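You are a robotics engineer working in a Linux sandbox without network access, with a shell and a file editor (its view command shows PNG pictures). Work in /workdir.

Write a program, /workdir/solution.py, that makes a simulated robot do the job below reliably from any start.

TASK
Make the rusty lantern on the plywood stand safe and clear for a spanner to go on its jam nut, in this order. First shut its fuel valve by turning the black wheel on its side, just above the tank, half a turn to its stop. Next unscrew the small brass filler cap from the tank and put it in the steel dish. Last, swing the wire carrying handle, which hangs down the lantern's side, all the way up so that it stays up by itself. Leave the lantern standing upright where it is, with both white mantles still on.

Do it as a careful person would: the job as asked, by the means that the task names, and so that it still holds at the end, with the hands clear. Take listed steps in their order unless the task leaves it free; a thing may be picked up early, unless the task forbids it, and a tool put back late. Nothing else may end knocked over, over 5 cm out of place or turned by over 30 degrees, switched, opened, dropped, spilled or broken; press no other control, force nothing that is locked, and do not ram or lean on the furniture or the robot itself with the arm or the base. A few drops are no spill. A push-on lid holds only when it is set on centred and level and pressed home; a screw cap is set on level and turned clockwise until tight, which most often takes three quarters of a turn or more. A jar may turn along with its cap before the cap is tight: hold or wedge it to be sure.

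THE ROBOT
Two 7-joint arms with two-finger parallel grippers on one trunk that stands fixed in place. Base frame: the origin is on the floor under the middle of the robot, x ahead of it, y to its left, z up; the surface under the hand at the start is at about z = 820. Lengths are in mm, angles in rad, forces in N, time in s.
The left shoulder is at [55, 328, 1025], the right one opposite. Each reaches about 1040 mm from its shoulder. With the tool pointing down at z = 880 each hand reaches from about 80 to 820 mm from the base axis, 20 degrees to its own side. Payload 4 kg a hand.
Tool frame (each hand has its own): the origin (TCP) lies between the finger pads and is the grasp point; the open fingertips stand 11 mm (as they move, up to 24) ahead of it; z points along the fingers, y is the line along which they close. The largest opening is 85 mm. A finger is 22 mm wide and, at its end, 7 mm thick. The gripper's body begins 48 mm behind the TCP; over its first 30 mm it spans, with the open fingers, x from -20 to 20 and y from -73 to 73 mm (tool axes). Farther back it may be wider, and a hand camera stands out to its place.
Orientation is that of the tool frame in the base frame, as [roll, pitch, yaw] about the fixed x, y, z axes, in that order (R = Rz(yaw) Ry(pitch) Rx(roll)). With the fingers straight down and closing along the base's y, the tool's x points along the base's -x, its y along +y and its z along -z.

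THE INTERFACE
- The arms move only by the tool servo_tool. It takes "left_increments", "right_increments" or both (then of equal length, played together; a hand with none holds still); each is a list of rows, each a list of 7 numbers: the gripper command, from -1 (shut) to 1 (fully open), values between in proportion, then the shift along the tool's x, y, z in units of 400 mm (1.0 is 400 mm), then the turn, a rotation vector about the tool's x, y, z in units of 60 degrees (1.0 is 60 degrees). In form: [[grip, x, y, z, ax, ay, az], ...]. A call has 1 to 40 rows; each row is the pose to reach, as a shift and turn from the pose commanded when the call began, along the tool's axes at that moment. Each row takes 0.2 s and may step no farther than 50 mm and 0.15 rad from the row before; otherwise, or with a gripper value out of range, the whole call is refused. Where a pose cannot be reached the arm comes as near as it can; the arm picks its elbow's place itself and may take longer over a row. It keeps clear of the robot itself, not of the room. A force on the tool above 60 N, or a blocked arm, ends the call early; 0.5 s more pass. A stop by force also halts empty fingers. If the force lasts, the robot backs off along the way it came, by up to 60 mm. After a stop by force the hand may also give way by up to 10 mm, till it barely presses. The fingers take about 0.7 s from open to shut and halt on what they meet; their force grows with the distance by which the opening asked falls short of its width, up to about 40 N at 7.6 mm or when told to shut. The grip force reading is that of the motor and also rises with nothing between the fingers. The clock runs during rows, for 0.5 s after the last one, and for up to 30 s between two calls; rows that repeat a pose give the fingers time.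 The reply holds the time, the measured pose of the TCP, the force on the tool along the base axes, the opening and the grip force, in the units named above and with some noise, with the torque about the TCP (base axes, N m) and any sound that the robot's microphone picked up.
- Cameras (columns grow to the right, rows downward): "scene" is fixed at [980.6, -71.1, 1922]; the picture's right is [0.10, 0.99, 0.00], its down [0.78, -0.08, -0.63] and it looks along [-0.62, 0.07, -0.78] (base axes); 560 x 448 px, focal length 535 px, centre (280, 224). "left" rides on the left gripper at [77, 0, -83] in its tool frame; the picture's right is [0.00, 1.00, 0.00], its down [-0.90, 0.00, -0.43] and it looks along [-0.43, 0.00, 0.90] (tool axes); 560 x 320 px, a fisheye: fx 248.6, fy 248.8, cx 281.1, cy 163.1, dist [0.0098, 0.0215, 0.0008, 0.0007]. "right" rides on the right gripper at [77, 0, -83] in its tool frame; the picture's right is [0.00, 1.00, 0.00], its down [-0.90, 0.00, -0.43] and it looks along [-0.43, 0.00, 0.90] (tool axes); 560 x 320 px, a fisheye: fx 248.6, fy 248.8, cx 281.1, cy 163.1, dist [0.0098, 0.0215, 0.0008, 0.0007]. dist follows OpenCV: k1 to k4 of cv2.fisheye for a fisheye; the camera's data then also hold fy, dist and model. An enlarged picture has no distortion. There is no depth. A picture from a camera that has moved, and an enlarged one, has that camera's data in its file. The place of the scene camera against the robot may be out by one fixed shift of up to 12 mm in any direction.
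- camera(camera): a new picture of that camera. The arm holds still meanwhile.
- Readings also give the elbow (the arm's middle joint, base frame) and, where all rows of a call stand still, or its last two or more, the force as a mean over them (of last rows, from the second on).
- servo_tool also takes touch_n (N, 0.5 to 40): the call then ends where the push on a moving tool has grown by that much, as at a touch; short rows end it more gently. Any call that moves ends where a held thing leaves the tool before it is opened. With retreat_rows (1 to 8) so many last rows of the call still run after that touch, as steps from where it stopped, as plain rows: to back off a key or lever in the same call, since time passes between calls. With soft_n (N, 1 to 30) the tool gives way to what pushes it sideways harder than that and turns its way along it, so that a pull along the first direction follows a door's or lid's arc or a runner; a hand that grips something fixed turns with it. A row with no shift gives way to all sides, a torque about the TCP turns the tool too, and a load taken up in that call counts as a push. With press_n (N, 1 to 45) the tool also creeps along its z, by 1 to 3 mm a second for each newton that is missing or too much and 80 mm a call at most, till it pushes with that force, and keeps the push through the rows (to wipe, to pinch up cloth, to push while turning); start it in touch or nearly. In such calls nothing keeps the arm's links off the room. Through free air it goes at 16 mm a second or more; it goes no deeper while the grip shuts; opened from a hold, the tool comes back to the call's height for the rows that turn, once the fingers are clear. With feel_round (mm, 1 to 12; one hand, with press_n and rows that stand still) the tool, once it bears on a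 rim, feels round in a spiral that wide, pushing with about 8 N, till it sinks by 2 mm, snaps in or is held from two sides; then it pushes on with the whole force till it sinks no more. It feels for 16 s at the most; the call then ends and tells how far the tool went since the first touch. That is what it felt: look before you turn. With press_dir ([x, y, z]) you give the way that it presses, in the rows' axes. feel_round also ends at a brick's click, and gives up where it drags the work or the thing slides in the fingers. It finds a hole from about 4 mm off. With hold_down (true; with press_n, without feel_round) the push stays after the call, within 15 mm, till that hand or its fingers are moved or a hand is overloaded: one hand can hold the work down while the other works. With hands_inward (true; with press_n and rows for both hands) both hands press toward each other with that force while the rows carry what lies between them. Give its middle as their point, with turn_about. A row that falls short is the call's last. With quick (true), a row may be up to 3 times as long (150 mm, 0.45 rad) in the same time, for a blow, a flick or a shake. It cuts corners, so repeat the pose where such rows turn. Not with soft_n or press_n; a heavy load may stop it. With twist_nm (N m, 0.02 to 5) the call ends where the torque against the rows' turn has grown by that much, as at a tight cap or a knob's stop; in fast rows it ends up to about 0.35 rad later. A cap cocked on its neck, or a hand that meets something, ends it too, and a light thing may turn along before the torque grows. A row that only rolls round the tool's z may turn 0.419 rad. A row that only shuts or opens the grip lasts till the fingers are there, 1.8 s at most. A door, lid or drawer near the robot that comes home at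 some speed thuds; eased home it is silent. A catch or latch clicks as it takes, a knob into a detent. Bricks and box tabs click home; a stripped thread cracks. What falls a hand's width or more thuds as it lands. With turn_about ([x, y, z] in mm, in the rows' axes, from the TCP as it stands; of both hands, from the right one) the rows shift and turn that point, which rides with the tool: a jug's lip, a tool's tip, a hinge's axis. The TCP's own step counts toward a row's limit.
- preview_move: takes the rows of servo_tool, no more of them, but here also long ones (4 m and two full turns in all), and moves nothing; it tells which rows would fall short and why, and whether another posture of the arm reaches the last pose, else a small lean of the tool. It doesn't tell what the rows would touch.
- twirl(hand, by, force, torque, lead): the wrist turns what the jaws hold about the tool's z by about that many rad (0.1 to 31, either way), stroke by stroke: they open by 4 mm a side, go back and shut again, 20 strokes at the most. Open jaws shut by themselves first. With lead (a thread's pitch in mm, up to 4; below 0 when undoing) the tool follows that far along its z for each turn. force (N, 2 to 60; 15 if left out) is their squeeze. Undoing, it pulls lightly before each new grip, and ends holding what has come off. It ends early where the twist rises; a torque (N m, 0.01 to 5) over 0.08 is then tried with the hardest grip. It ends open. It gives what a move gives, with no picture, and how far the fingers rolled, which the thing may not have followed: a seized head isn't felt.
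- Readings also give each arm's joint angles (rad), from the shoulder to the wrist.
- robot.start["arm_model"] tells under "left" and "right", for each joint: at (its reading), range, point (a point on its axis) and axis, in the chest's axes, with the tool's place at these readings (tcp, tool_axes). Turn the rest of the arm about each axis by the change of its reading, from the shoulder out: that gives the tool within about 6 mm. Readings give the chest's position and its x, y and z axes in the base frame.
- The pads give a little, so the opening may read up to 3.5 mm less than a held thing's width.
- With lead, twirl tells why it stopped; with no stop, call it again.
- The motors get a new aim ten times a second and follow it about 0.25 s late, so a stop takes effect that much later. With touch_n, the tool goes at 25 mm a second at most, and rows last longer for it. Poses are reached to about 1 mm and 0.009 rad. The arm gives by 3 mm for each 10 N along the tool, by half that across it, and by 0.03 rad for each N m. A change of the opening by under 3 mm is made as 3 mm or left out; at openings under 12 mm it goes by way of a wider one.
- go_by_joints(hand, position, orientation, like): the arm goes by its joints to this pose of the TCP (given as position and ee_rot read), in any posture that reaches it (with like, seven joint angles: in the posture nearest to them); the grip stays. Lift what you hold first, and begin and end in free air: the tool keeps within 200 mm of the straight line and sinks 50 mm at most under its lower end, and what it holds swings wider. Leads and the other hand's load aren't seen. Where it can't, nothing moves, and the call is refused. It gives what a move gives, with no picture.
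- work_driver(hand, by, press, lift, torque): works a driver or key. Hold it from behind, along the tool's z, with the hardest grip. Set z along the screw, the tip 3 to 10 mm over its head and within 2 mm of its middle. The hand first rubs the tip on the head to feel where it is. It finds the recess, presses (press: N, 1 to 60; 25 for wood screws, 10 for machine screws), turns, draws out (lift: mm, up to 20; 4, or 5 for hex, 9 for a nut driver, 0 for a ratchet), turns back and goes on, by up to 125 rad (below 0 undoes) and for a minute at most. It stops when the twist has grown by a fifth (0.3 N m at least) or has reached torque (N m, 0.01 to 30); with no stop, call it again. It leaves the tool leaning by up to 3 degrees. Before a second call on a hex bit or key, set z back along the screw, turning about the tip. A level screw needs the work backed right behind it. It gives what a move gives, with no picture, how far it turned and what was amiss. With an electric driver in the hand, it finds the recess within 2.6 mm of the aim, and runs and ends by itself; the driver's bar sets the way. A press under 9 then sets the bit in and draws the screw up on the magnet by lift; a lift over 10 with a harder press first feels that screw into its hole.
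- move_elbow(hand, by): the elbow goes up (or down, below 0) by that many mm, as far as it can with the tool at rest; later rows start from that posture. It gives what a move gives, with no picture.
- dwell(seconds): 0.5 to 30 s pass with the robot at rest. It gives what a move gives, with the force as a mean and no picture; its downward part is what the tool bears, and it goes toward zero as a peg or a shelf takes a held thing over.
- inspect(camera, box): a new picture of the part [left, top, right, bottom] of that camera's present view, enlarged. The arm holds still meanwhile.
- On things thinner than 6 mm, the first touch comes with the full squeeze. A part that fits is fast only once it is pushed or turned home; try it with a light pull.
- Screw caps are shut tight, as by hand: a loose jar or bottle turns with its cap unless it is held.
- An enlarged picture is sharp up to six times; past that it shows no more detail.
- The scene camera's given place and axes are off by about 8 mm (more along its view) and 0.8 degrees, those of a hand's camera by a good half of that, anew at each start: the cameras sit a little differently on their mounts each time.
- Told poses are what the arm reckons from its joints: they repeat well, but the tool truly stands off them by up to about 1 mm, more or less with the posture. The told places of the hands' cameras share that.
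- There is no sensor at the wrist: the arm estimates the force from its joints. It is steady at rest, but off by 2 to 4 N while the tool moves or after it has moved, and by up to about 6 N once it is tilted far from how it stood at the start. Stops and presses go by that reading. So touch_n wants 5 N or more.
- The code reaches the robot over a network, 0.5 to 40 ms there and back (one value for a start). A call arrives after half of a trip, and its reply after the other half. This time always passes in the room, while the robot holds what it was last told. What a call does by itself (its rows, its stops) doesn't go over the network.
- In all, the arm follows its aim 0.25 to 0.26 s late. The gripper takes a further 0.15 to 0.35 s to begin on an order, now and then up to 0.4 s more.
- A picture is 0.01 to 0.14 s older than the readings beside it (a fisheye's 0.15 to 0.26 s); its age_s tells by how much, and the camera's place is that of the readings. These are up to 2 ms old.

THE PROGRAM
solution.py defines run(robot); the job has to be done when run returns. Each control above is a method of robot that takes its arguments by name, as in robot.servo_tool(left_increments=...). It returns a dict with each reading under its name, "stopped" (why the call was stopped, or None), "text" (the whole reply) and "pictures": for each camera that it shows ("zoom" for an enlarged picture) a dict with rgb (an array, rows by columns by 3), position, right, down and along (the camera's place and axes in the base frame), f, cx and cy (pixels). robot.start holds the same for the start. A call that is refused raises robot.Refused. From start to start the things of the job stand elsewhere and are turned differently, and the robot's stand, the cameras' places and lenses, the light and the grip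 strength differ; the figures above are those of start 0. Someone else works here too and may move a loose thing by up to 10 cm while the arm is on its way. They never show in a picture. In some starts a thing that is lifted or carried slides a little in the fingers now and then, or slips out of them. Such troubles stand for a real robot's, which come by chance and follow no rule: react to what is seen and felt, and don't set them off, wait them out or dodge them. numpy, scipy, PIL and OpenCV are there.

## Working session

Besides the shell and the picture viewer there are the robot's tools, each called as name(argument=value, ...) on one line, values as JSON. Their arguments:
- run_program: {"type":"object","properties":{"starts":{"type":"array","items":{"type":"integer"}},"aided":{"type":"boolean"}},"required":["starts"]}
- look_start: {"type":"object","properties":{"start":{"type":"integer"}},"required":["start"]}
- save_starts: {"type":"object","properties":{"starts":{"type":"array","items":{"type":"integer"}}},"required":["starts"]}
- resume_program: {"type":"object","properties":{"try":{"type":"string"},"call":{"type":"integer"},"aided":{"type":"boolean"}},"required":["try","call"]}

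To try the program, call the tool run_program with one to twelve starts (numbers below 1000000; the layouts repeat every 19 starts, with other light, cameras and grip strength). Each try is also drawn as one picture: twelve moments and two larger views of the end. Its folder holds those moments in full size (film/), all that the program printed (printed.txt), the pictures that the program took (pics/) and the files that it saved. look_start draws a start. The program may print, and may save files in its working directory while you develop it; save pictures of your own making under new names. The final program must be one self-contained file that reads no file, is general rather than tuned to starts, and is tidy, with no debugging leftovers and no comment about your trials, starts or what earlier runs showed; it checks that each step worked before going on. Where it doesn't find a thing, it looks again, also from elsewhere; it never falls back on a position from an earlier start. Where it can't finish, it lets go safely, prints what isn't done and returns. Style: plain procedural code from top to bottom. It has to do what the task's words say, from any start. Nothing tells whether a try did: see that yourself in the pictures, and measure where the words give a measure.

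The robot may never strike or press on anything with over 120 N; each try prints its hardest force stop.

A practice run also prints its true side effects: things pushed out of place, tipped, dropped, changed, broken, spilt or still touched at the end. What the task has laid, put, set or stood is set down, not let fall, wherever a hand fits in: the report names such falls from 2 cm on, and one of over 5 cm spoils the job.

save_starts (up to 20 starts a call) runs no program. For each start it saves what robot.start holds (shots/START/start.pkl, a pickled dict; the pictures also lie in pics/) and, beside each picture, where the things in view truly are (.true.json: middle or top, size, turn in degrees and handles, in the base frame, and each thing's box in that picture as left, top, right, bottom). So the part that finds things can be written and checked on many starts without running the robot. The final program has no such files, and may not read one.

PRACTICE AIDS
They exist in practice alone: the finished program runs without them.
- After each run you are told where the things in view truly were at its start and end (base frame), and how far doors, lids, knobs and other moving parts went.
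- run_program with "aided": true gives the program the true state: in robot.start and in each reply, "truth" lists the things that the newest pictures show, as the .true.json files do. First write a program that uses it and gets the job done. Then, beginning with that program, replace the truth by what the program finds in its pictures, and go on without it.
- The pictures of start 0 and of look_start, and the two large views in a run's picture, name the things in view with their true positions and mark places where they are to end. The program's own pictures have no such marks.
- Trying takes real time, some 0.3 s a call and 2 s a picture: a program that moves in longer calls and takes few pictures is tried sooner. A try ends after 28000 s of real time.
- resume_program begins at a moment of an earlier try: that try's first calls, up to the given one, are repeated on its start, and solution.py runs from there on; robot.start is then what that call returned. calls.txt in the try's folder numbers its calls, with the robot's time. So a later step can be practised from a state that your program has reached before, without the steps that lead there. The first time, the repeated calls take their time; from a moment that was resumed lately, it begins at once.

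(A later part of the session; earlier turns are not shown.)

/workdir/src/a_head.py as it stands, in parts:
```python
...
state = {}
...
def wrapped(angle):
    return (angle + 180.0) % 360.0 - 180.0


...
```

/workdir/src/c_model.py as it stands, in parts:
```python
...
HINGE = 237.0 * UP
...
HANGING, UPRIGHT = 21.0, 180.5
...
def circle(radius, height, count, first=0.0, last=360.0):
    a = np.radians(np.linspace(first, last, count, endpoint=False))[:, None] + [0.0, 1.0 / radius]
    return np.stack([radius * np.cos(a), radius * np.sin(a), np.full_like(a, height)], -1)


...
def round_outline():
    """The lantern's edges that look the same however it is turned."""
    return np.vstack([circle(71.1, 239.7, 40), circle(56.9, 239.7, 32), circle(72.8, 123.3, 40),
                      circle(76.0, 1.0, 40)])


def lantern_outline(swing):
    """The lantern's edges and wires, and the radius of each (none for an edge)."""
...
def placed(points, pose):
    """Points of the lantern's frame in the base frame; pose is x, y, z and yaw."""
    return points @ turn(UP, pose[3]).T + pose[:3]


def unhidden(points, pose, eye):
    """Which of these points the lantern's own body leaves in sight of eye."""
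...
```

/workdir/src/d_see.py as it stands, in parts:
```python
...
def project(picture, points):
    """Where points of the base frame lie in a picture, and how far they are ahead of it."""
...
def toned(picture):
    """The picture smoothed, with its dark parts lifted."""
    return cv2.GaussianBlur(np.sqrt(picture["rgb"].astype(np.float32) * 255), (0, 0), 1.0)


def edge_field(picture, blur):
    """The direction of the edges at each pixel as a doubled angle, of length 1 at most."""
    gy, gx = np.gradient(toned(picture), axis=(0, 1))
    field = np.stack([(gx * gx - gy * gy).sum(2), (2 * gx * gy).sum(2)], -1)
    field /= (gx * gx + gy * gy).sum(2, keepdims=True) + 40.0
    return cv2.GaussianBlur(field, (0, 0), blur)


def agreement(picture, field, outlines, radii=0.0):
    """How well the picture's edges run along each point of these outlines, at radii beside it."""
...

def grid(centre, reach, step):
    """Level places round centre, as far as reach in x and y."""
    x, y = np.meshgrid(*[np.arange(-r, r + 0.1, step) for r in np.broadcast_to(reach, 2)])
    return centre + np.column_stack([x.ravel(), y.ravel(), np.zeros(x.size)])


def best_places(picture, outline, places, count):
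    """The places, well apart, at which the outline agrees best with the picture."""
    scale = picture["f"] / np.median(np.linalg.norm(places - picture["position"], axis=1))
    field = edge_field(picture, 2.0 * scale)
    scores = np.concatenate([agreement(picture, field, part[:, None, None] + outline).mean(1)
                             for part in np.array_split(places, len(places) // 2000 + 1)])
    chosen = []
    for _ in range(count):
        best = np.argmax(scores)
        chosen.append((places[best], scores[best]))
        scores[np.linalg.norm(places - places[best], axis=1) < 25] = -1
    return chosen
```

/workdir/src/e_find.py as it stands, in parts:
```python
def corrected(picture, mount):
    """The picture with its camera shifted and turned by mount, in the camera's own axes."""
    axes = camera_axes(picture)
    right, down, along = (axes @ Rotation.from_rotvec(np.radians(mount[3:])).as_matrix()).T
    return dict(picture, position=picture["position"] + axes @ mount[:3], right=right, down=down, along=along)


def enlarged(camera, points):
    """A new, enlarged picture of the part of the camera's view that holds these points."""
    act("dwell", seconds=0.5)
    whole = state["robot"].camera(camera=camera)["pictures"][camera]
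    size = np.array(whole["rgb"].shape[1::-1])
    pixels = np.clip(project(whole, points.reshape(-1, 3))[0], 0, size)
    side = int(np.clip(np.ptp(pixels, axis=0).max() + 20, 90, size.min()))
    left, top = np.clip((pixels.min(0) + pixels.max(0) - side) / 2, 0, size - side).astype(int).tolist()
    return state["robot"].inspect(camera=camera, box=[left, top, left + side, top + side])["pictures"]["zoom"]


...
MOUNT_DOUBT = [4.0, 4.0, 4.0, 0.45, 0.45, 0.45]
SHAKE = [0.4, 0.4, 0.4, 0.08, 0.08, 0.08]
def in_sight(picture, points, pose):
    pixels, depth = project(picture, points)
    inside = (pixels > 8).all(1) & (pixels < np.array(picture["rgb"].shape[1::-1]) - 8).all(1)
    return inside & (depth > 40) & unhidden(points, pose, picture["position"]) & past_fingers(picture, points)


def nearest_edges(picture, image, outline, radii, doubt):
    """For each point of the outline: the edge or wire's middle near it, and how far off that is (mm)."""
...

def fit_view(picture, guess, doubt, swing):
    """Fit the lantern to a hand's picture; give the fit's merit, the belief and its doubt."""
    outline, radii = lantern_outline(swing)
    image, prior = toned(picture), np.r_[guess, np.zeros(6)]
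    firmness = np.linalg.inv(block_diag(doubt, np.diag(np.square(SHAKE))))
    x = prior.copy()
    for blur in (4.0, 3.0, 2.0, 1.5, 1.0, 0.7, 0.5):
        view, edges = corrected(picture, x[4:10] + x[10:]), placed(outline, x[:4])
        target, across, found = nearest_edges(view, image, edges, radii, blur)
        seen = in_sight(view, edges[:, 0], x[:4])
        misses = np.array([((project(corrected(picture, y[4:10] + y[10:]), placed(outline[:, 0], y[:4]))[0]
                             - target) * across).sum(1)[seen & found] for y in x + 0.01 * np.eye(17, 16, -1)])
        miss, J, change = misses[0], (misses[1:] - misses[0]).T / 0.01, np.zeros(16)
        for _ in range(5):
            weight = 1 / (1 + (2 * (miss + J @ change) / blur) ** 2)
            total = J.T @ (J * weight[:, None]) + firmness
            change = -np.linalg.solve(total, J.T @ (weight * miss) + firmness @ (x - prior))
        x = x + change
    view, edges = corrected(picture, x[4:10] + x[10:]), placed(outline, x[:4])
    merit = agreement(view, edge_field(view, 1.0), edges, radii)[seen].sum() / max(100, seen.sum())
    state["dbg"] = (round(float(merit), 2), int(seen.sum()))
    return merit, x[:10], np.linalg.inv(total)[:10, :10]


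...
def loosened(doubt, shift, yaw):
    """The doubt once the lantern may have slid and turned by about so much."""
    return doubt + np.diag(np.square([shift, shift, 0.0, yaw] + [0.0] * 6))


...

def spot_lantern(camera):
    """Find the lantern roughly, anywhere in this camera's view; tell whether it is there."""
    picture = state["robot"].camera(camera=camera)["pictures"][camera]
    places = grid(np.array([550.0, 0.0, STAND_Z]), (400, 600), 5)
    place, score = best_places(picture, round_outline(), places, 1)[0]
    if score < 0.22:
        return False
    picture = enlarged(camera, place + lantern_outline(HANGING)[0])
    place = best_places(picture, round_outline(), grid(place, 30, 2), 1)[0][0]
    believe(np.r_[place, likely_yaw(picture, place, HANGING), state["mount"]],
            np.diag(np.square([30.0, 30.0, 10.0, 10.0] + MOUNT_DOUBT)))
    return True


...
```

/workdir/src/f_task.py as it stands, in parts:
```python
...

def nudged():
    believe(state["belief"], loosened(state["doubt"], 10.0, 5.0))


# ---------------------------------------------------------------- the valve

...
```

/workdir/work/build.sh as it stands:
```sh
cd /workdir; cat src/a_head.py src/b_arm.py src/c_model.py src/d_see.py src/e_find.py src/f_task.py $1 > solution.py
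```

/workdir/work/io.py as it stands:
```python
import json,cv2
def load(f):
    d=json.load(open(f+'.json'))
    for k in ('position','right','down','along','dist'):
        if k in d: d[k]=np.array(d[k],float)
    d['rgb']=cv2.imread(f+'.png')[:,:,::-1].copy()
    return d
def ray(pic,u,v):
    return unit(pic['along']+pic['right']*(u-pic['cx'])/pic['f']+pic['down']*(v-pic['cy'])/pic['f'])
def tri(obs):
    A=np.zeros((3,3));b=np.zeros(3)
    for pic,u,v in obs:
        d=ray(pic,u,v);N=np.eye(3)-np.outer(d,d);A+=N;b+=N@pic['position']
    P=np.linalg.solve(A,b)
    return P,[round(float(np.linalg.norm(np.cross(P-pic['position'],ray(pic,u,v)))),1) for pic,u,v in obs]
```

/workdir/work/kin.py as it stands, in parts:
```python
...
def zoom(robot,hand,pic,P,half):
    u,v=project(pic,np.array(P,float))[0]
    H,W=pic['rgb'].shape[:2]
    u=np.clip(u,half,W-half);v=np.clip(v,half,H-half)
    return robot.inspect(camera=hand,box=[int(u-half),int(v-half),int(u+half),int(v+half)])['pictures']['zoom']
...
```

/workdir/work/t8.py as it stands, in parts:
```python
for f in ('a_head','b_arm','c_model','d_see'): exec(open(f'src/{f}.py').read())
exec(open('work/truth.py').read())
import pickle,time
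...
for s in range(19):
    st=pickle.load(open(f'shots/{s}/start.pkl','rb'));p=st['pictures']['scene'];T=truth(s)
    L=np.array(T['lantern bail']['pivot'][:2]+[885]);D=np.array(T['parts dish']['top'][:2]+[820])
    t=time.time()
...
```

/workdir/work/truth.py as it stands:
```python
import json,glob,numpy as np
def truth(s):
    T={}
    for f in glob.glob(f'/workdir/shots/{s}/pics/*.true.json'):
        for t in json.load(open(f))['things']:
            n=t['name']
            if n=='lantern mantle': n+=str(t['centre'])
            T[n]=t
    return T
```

View /workdir/work/m.png

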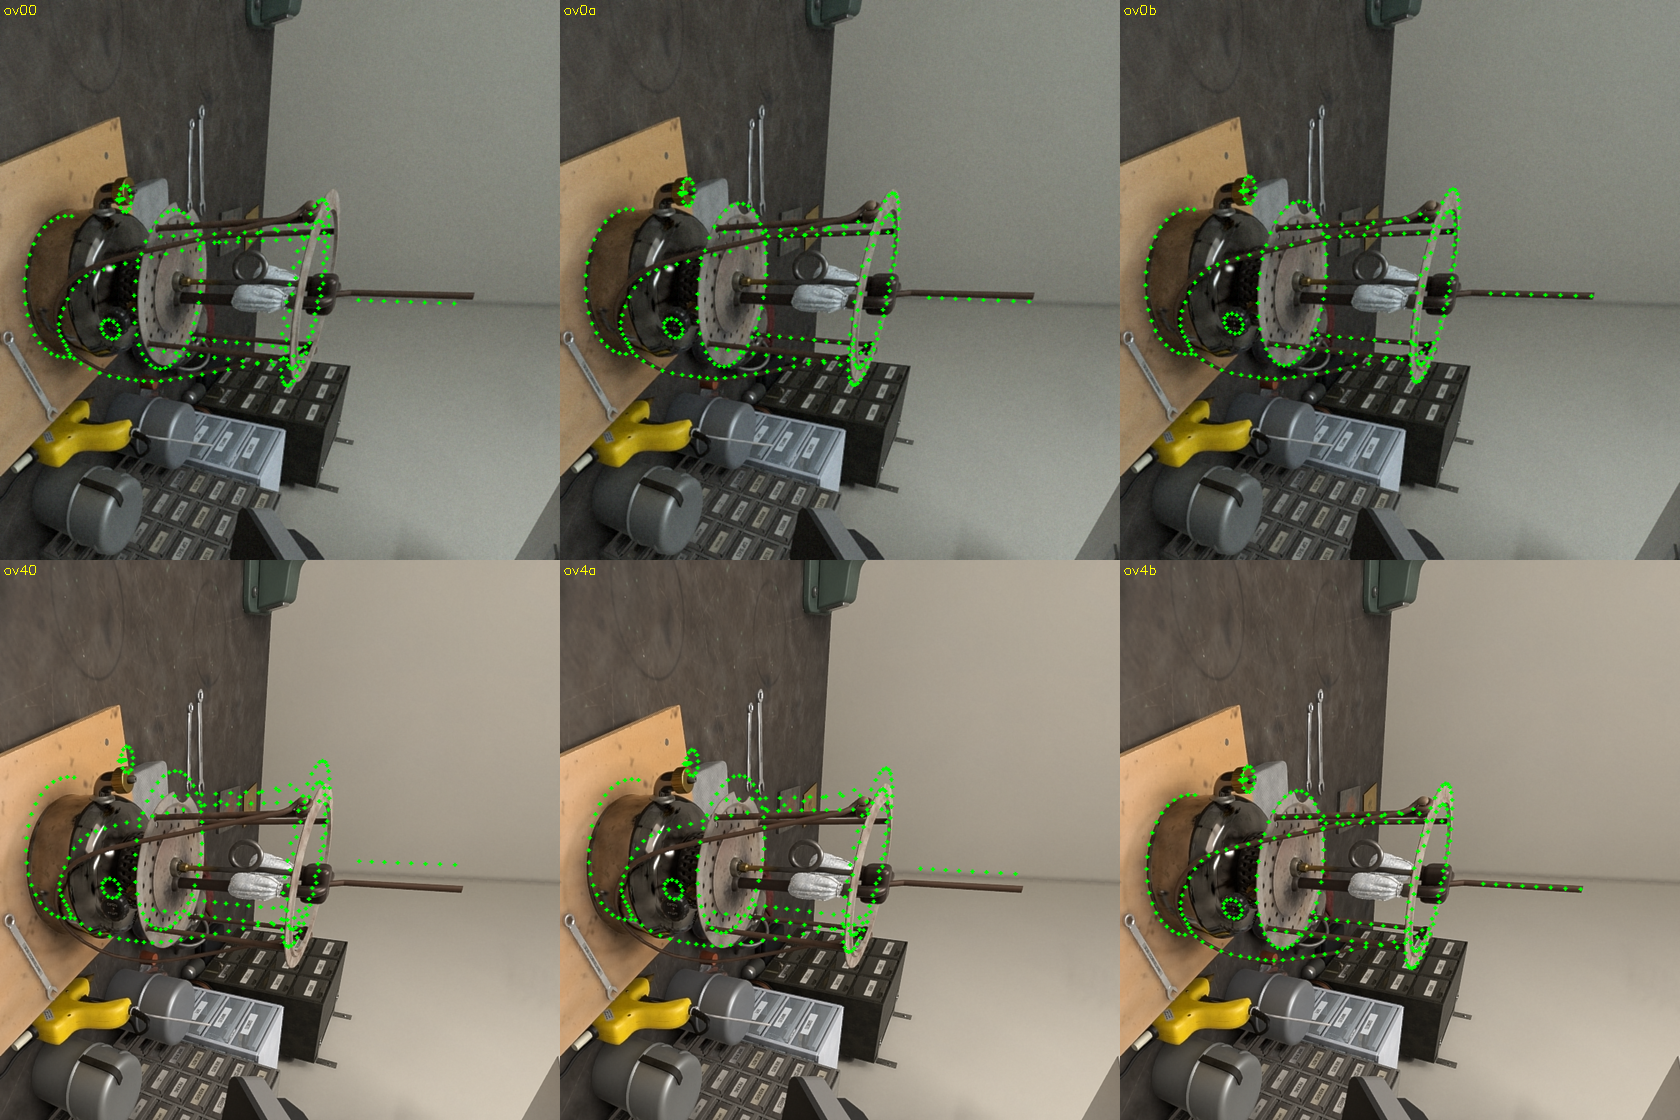

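```bash
cd /workdir; python3 - <<'EOF'
s=open('src/e_find.py').read()
a=s.index('def fit_view');b=s.index('def spot_lantern')
s=s[:a]+'''def adjust(picture, matches, start, prior, doubt, spread):
    """One robust least-squares step from start: the belief, this view's shake, and their doubt."""
    points, target, across = matches
    firmness = np.linalg.inv(block_diag(doubt, np.diag(np.square(SHAKE))))
    misses = np.array([((project(corrected(picture, x[4:10] + x[10:]), placed(points, x[:4]))[0] - target)
                        * across).sum(1) for x in start + 0.01 * np.eye(17, 16, -1)])
    miss, J, change = misses[0], (misses[1:] - misses[0]).T / 0.01, np.zeros(16)
    for _ in range(6):
        weight = 1 / (1 + (2 * (miss + J @ change) / spread) ** 2)
        total = J.T @ (J * weight[:, None]) + firmness
        change = -np.linalg.solve(total, J.T @ (weight * miss) + firmness @ (start - np.r_[prior, np.zeros(6)]))
    return start + change, np.linalg.inv(total)[:10, :10]


def aligned(picture, pose, swing):
    """The pose near this one at which the whole lantern agrees best with the picture."""
    outline, radii = lantern_outline(swing)
    seen = in_sight(picture, placed(outline[:, 0], pose), pose)
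    scale = picture["f"] / np.linalg.norm(pose[:3] + HINGE / 2 - picture["position"])
    for step in (3.5, 1.5):
        field = edge_field(picture, 0.6 * step * scale)
        shifts, turns = grid(np.zeros(3), 2 * step, step, 2 * step), step * np.arange(-2, 3)
        scores = [agreement(picture, field, shifts[:, None, None] + placed(outline[seen], pose + [0, 0, 0, yaw]),
                            radii[seen]).sum(1) for yaw in turns]
        row, column = np.unravel_index(np.argmax(scores), np.shape(scores))
        pose = pose + np.r_[shifts[column], turns[row]]
    return pose


def fit_view(picture, pose, swing):
    """Fit the lantern to one picture of the hand's; give the fit's merit, its values and its matches."""
    outline, radii = lantern_outline(swing)
    image, doubt = toned(picture), state["doubt"] + np.diag([400.0, 400.0, 100.0, 100.0] + [0.0] * 6)
    prior = np.r_[aligned(corrected(picture, state["mount"]), pose, swing), state["mount"]]
    x = np.r_[prior, np.zeros(6)]
    for spread in (2.0, 1.5, 1.0, 1.0, 0.7, 0.5):
        view, edges = corrected(picture, x[4:10] + x[10:]), placed(outline, x[:4])
        target, across, found = nearest_edges(view, image, edges, radii, spread)
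        seen = in_sight(view, edges[:, 0], x[:4])
        matches = outline[seen & found, 0], target[seen & found], across[seen & found]
        x = adjust(picture, matches, x, prior, doubt, spread)[0]
    return agreement(view, edge_field(view, 1.0), edges, radii)[seen].sum() / max(100, seen.sum()), x, matches


def likely_yaw(picture, place, swing):
    """The yaw at which the lantern's posts, wheel, cap and handle agree best with the picture."""
    outline = lantern_outline(swing)[0][len(round_outline()):]
    field = edge_field(picture, 2.5 * picture["f"] / np.linalg.norm(place + HINGE / 2 - picture["position"]))
    yaws, scores = np.arange(-180.0, 180.0, 2.0), []
    for yaw in yaws:
        edges = placed(outline, np.r_[place, yaw])
        scores.append(agreement(picture, field, edges)[unhidden(edges[:, 0], place, picture["position"])].sum())
    return yaws[np.argmax(scores)]


def believe(belief, doubt):
    state.update(belief=belief, doubt=doubt, lantern=belief[:4], mount=belief[4:])


def loosen(shift, yaw):
    """Allow for the lantern having slid and turned by about so much."""
    state["doubt"] = state["doubt"] + np.diag(np.square([shift, shift, 0.0, yaw] + [0.0] * 6))


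def see_lantern(swing=HANGING):
    """Look at the lantern with the hand's camera and improve the belief; tell whether it was seen."""
    picture = enlarged("right", placed(lantern_outline(swing)[0], state["lantern"]))
    return learn_from(picture, swing)


def learn_from(picture, swing):
    expected, view = state["lantern"], corrected(picture, state["mount"])
    fits = [fit_view(picture, expected, swing)]
    for place, _ in best_places(view, round_outline(), grid(expected[:3], 130, 5, 10), 2):
        fits += [fit_view(picture, np.r_[place, yaw], swing) for yaw in {expected[3], likely_yaw(view, place, swing)}]
    merit, x, matches = max(fits, key=lambda fit: fit[0])
    state["share"] = [round(float(fit[0]), 2) for fit in fits]
    if merit < 0.3:
        return False
    if np.linalg.norm(x[:2] - expected[:2]) > 15 or abs(wrapped(x[3] - expected[3])) > 5:
        loosen(100.0, 90.0)
    x[3] = expected[3] + wrapped(x[3] - expected[3])
    for _ in range(2):
        x, doubt = adjust(picture, matches, x, state["belief"], state["doubt"], 0.7)
    believe(x[:10], doubt)
    return True


'''+s[b:]
open('src/e_find.py','w').write(s)
s=open('src/d_see.py').read()
a=s.index('def grid');b=s.index('def best_places')
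s=s[:a]+'''def grid(centre, reach, step, height=0.0):
    """Places round centre, as far as reach in x and y and as far as height in z."""
    spans = [np.arange(-r, r + 0.1, step) for r in (*np.broadcast_to(reach, 2), height)]
    return centre + np.stack(np.meshgrid(*spans), -1).reshape(-1, 3)


'''+s[b:]
open('src/d_see.py','w').write(s)
s=open('src/f_task.py').read()
s=s.replace('''def nudged():
    believe(state["belief"], loosened(state["doubt"], 10.0, 5.0))


''','').replace("nudged()","loosen(10.0, 5.0)")
open('src/f_task.py','w').write(s)
EOF
cat > work/t10.py <<'EOF'
for f in ('a_head','b_arm','c_model','d_see','e_find','f_task'): exec(open(f'src/{f}.py').read())
exec(open('work/io.py').read())
import glob,time
np.set_printoptions(precision=2,suppress=True,linewidth=200)
for run,B0,ops in (('017_start0',[608,150,885,0],[85,38,38,38,38,38,0,38,0,85,85,85,0,85,None,None,None,0,40,24,24]),('017_start4',[587,153,885,0],[85,None,38,38,38,0,38,0,85,85,85,0,85,None,None,None,0,40,24]),('016_start0',[608,150,885,0],[85,38,38,38,0,85,35,35,35,0,35,35,0,35])):
    fs=sorted(glob.glob(f'runs/{run}/pics/*zoom.png'))[1:]
    believe(np.r_[B0,np.zeros(6)].astype(float),np.diag(np.square([30,30,10,10]+MOUNT_DOUBT)))
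    for op in ops:
        if op==0: loosen(10,5);continue
        f=fs.pop(0)
        if op is None: continue
        state['reply']={'right_opening':op};t=time.time()
        ok=learn_from(load(f[:-4]),HANGING)
        print(f[-12:-9],ok,state['share'],state['lantern'],state['mount'],round(time.time()-t,1))
    print()
EOF
python3 work/t10.py
```

```text
013 True [0.48, 0.48, 0.14, 0.18] [601.11 145.74 890.73  -0.57] [-0.66 -0.12  0.64  0.02 -0.05  0.03] 2.3
019 True [0.58, 0.58, 0.58, 0.21, 0.27] [597.15 146.71 886.27  -0.14] [-4.4  -1.86  2.    0.39 -0.02 -0.19] 2.5
023 True [0.58, 0.58, 0.58, 0.25, 0.33] [597.17 146.8  886.17  -0.1 ] [-4.44 -1.68  2.06  0.42 -0.03 -0.2 ] 2.4
028 True [0.55, 0.55, 0.55, 0.26, 0.33] [597.24 146.85 886.2   -0.11] [-4.35 -1.62  2.03  0.42 -0.04 -0.21] 2.3
033 True [0.59, 0.59, 0.59, 0.24, 0.24] [598.25 149.24 885.2   -0.12] [-3.25 -1.81  4.51  0.4  -0.06 -0.23] 1.9
038 True [0.58, 0.58, 0.58, 0.32, 0.33] [598.42 150.06 884.95  -0.06] [-2.78 -2.11  5.2   0.38 -0.08 -0.24] 2.1
051 True [0.58, 0.58, 0.58, 0.32, 0.32] [598.15 155.56 884.91   0.65] [-2.72 -2.13  5.29  0.38 -0.08 -0.24] 1.8
073 True [0.61, 0.61, 0.61, 0.32, 0.37] [593.93 153.54 884.9   -1.56] [-2.72 -2.11  5.23  0.38 -0.09 -0.24] 1.9
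078 True [0.52, 0.52, 0.52, 0.25, 0.25] [595.04 154.87 884.79  -1.65] [-2.86 -2.06  5.1   0.36 -0.12 -0.24] 1.8
084 True [0.45, 0.45, 0.45, 0.21, 0.2] [595.46 155.21 884.72  -1.65] [-2.95 -2.03  5.24  0.37 -0.12 -0.23] 1.7
101 True [0.46, 0.46, 0.46, 0.21, 0.21] [595.73 156.01 884.71  -0.97] [-2.93 -1.98  5.2   0.37 -0.13 -0.24] 1.7
188 True [0.46, 0.46, 0.46, 0.25, 0.25] [593.76 155.61 884.71  -0.72] [-2.95 -2.    5.31  0.37 -0.13 -0.24] 1.7
193 True [0.39, 0.4, 0.34, 0.17, 0.2] [594.1  156.61 884.7   -0.76] [-2.81 -2.02  5.54  0.37 -0.14 -0.24] 1.8
197 True [0.43, 0.43, 0.43, 0.18, 0.14] [594.24 156.81 884.71  -0.7 ] [-2.78 -2.04  5.61  0.35 -0.14 -0.24] 1.7

013 True [0.39, 0.5, 0.14, 0.19] [600.35 142.73 889.88  -0.41] [-0.61 -0.18  0.45  0.25 -0.11  0.29] 1.5
023 True [0.57, 0.57, 0.57, 0.25, 0.26] [596.21 144.41 887.65  -0.14] [-2.26 -3.26  0.54  0.45 -0.1   0.21] 1.8
028 True [0.61, 0.61, 0.61, 0.34, 0.36] [598.84 149.73 886.1   -0.26] [ 0.09 -4.18  5.76  0.38 -0.07  0.21] 1.9
033 True [0.58, 0.58, 0.58, 0.25, 0.24] [599.13 150.84 885.79  -0.24] [ 0.61 -4.73  6.68  0.37 -0.09  0.21] 2.3
052 True [0.57, 0.57, 0.57, 0.28, 0.31] [597.57 151.57 885.67  -0.18] [ 0.76 -4.79  6.95  0.37 -0.1   0.2 ] 2.5
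073 True [0.62, 0.62, 0.62, 0.29, 0.33] [598.17 150.98 885.69  -0.15] [ 0.77 -4.95  7.22  0.38 -0.09  0.21] 2.4
078 True [0.49, 0.49, 0.5, 0.25, 0.24] [598.87 151.62 885.6   -0.19] [ 0.69 -4.85  6.87  0.34 -0.13  0.21] 2.3
083 True [0.45, 0.45, 0.46, 0.22, 0.22] [599.02 151.76 885.49  -0.2 ] [ 0.61 -4.67  6.76  0.34 -0.13  0.21] 2.3
100 True [0.45, 0.45, 0.45, 0.16, 0.22] [599.47 152.7  885.47  -0.38] [ 0.62 -4.58  6.66  0.34 -0.14  0.2 ] 2.3
184 True [0.46, 0.46, 0.46, 0.27, 0.27] [599.54 152.64 885.48  -1.13] [ 0.58 -4.63  6.79  0.34 -0.15  0.2 ] 2.4
189 True [0.41, 0.41, 0.41, 0.25, 0.17] [599.82 153.32 885.48  -1.15] [ 0.68 -4.61  6.84  0.34 -0.14  0.19] 2.4

013 True [0.56, 0.56, 0.17, 0.19] [601.68 143.09 888.3   -0.39] [ 0.08 -0.03  0.55  0.2  -0.22  0.05] 2.0
019 True [0.57, 0.57, 0.57, 0.2, 0.29] [600.89 148.07 887.51  -0.03] [-0.09 -3.24  2.23  0.38 -0.23 -0.23] 2.4
024 True [0.6, 0.6, 0.6, 0.23, 0.21] [598.16 148.03 885.09  -0.11] [-2.99 -1.29  3.49  0.37 -0.18 -0.27] 2.3
029 True [0.57, 0.57, 0.57, 0.29, 0.39] [598.46 148.2  884.83  -0.04] [-2.49 -1.55  3.49  0.32 -0.2  -0.27] 2.4
048 True [0.46, 0.46, 0.46, 0.23, 0.26] [597.63 146.8  884.84  -0.5 ] [-2.56 -1.55  3.55  0.33 -0.19 -0.25] 2.3
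054 True [0.52, 0.52, 0.39, 0.26, 0.27] [598.08 147.91 884.82  -0.5 ] [-2.69 -1.66  3.87  0.34 -0.21 -0.24] 2.2
059 True [0.37, 0.2, 0.21, 0.12, 0.28] [598.26 148.1  884.78  -0.55] [-2.7  -1.73  4.07  0.34 -0.21 -0.24] 2.2
063 True [0.5, 0.5, 0.51, 0.22, 0.24] [598.44 148.17 884.79  -0.59] [-2.72 -1.8   4.22  0.35 -0.21 -0.24] 2.3
077 True [0.37, 0.14, 0.24, 0.12, 0.28] [598.31 148.32 884.81  -0.6 ] [-2.71 -1.87  4.27  0.35 -0.22 -0.24] 2.0
081 True [0.52, 0.52, 0.52, 0.12, 0.15] [598.4  148.26 884.84  -0.58] [-2.69 -1.95  4.35  0.35 -0.22 -0.25] 2.3
117 True [0.37, 0.18, 0.18, 0.09, 0.05] [600.41 149.4  884.86  -0.53] [-2.68 -2.03  4.39  0.35 -0.22 -0.25] 2.2
```

```bash
cd /workdir; cat > work/t11.py <<'EOF'
for f in ('a_head','b_arm','c_model','d_see','e_find','f_task'): exec(open(f'src/{f}.py').read())
exec(open('work/io.py').read());exec(open('work/truth.py').read())
import glob,pickle
np.set_printoptions(precision=2,suppress=True,linewidth=200)
for run,k,m,D in (('017_start0',16,[-2.8,-2,5.3,.37,-.13,-.24],[300,-294,820.]),('017_start4',15,[.6,-4.6,6.8,.34,-.14,.2],[374,-312,820.])):
    f=sorted(glob.glob(f'runs/{run}/pics/*zoom.png'))[k+1 if run[-1]=='x' else k];
    for f in sorted(glob.glob(f'runs/{run}/pics/*zoom.png')):
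        p=load(f[:-4])
        if p['along'][2]<-.85: break
    p=corrected(p,np.array(m));F=edge_field(p,1.);print(f)
    for z,rs in ((42,np.arange(68,79,.5)),(14,np.arange(56,68,.5)),(3,np.arange(58,70,.5))):
        G=grid(np.array(D),4,.5)
        sc=np.array([agreement(p,F,G[:,None,None]+circle(r,z,60)).mean(1) for r in rs]);i,j=np.unravel_index(sc.argmax(),sc.shape);print(z,rs[i],G[j],sc.max())
# scene views: floor height
for z in (2,6,10,14,18):
    o=[]
    for r in (56,58,60,62,64,66):
        t=0
        for s in (0,1,3,5,6,9,11,15):
            p=pickle.load(open(f'shots/{s}/start.pkl','rb'))['pictures']['scene'];D=np.array(truth(s)['parts dish']['top'][:2]+[820.])
            t+=best_places(p,np.vstack([circle(74,42,40),circle(r,z,40)]),grid(D,44,2),1)[0][1]
        o.append(t/8)
    print(z,np.array(o))
EOF
python3 work/t11.py
```

```text
runs/017_start0/pics/181_zoom.png
42 73.5 [ 300.  -295.5  820. ] 0.8723381415885677
14 62.0 [ 300. -296.  820.] 0.9370489931952217
3 64.5 [ 301.  -292.5  820. ] 0.9315392405048546
runs/017_start4/pics/177_zoom.png
42 73.5 [ 374.5 -311.   820. ] 0.866011033746567
14 62.0 [ 374.5 -311.5  820. ] 0.9270869470366844
3 65.0 [ 374.5 -308.   820. ] 0.9105294165924446
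2 [0.55 0.58 0.62 0.66 0.66 0.64]
6 [0.58 0.63 0.69 0.71 0.7  0.66]
10 [0.61 0.68 0.74 0.76 0.73 0.67]
14 [0.64 0.71 0.76 0.77 0.74 0.66]
18 [0.65 0.72 0.77 0.77 0.73 0.65]
```

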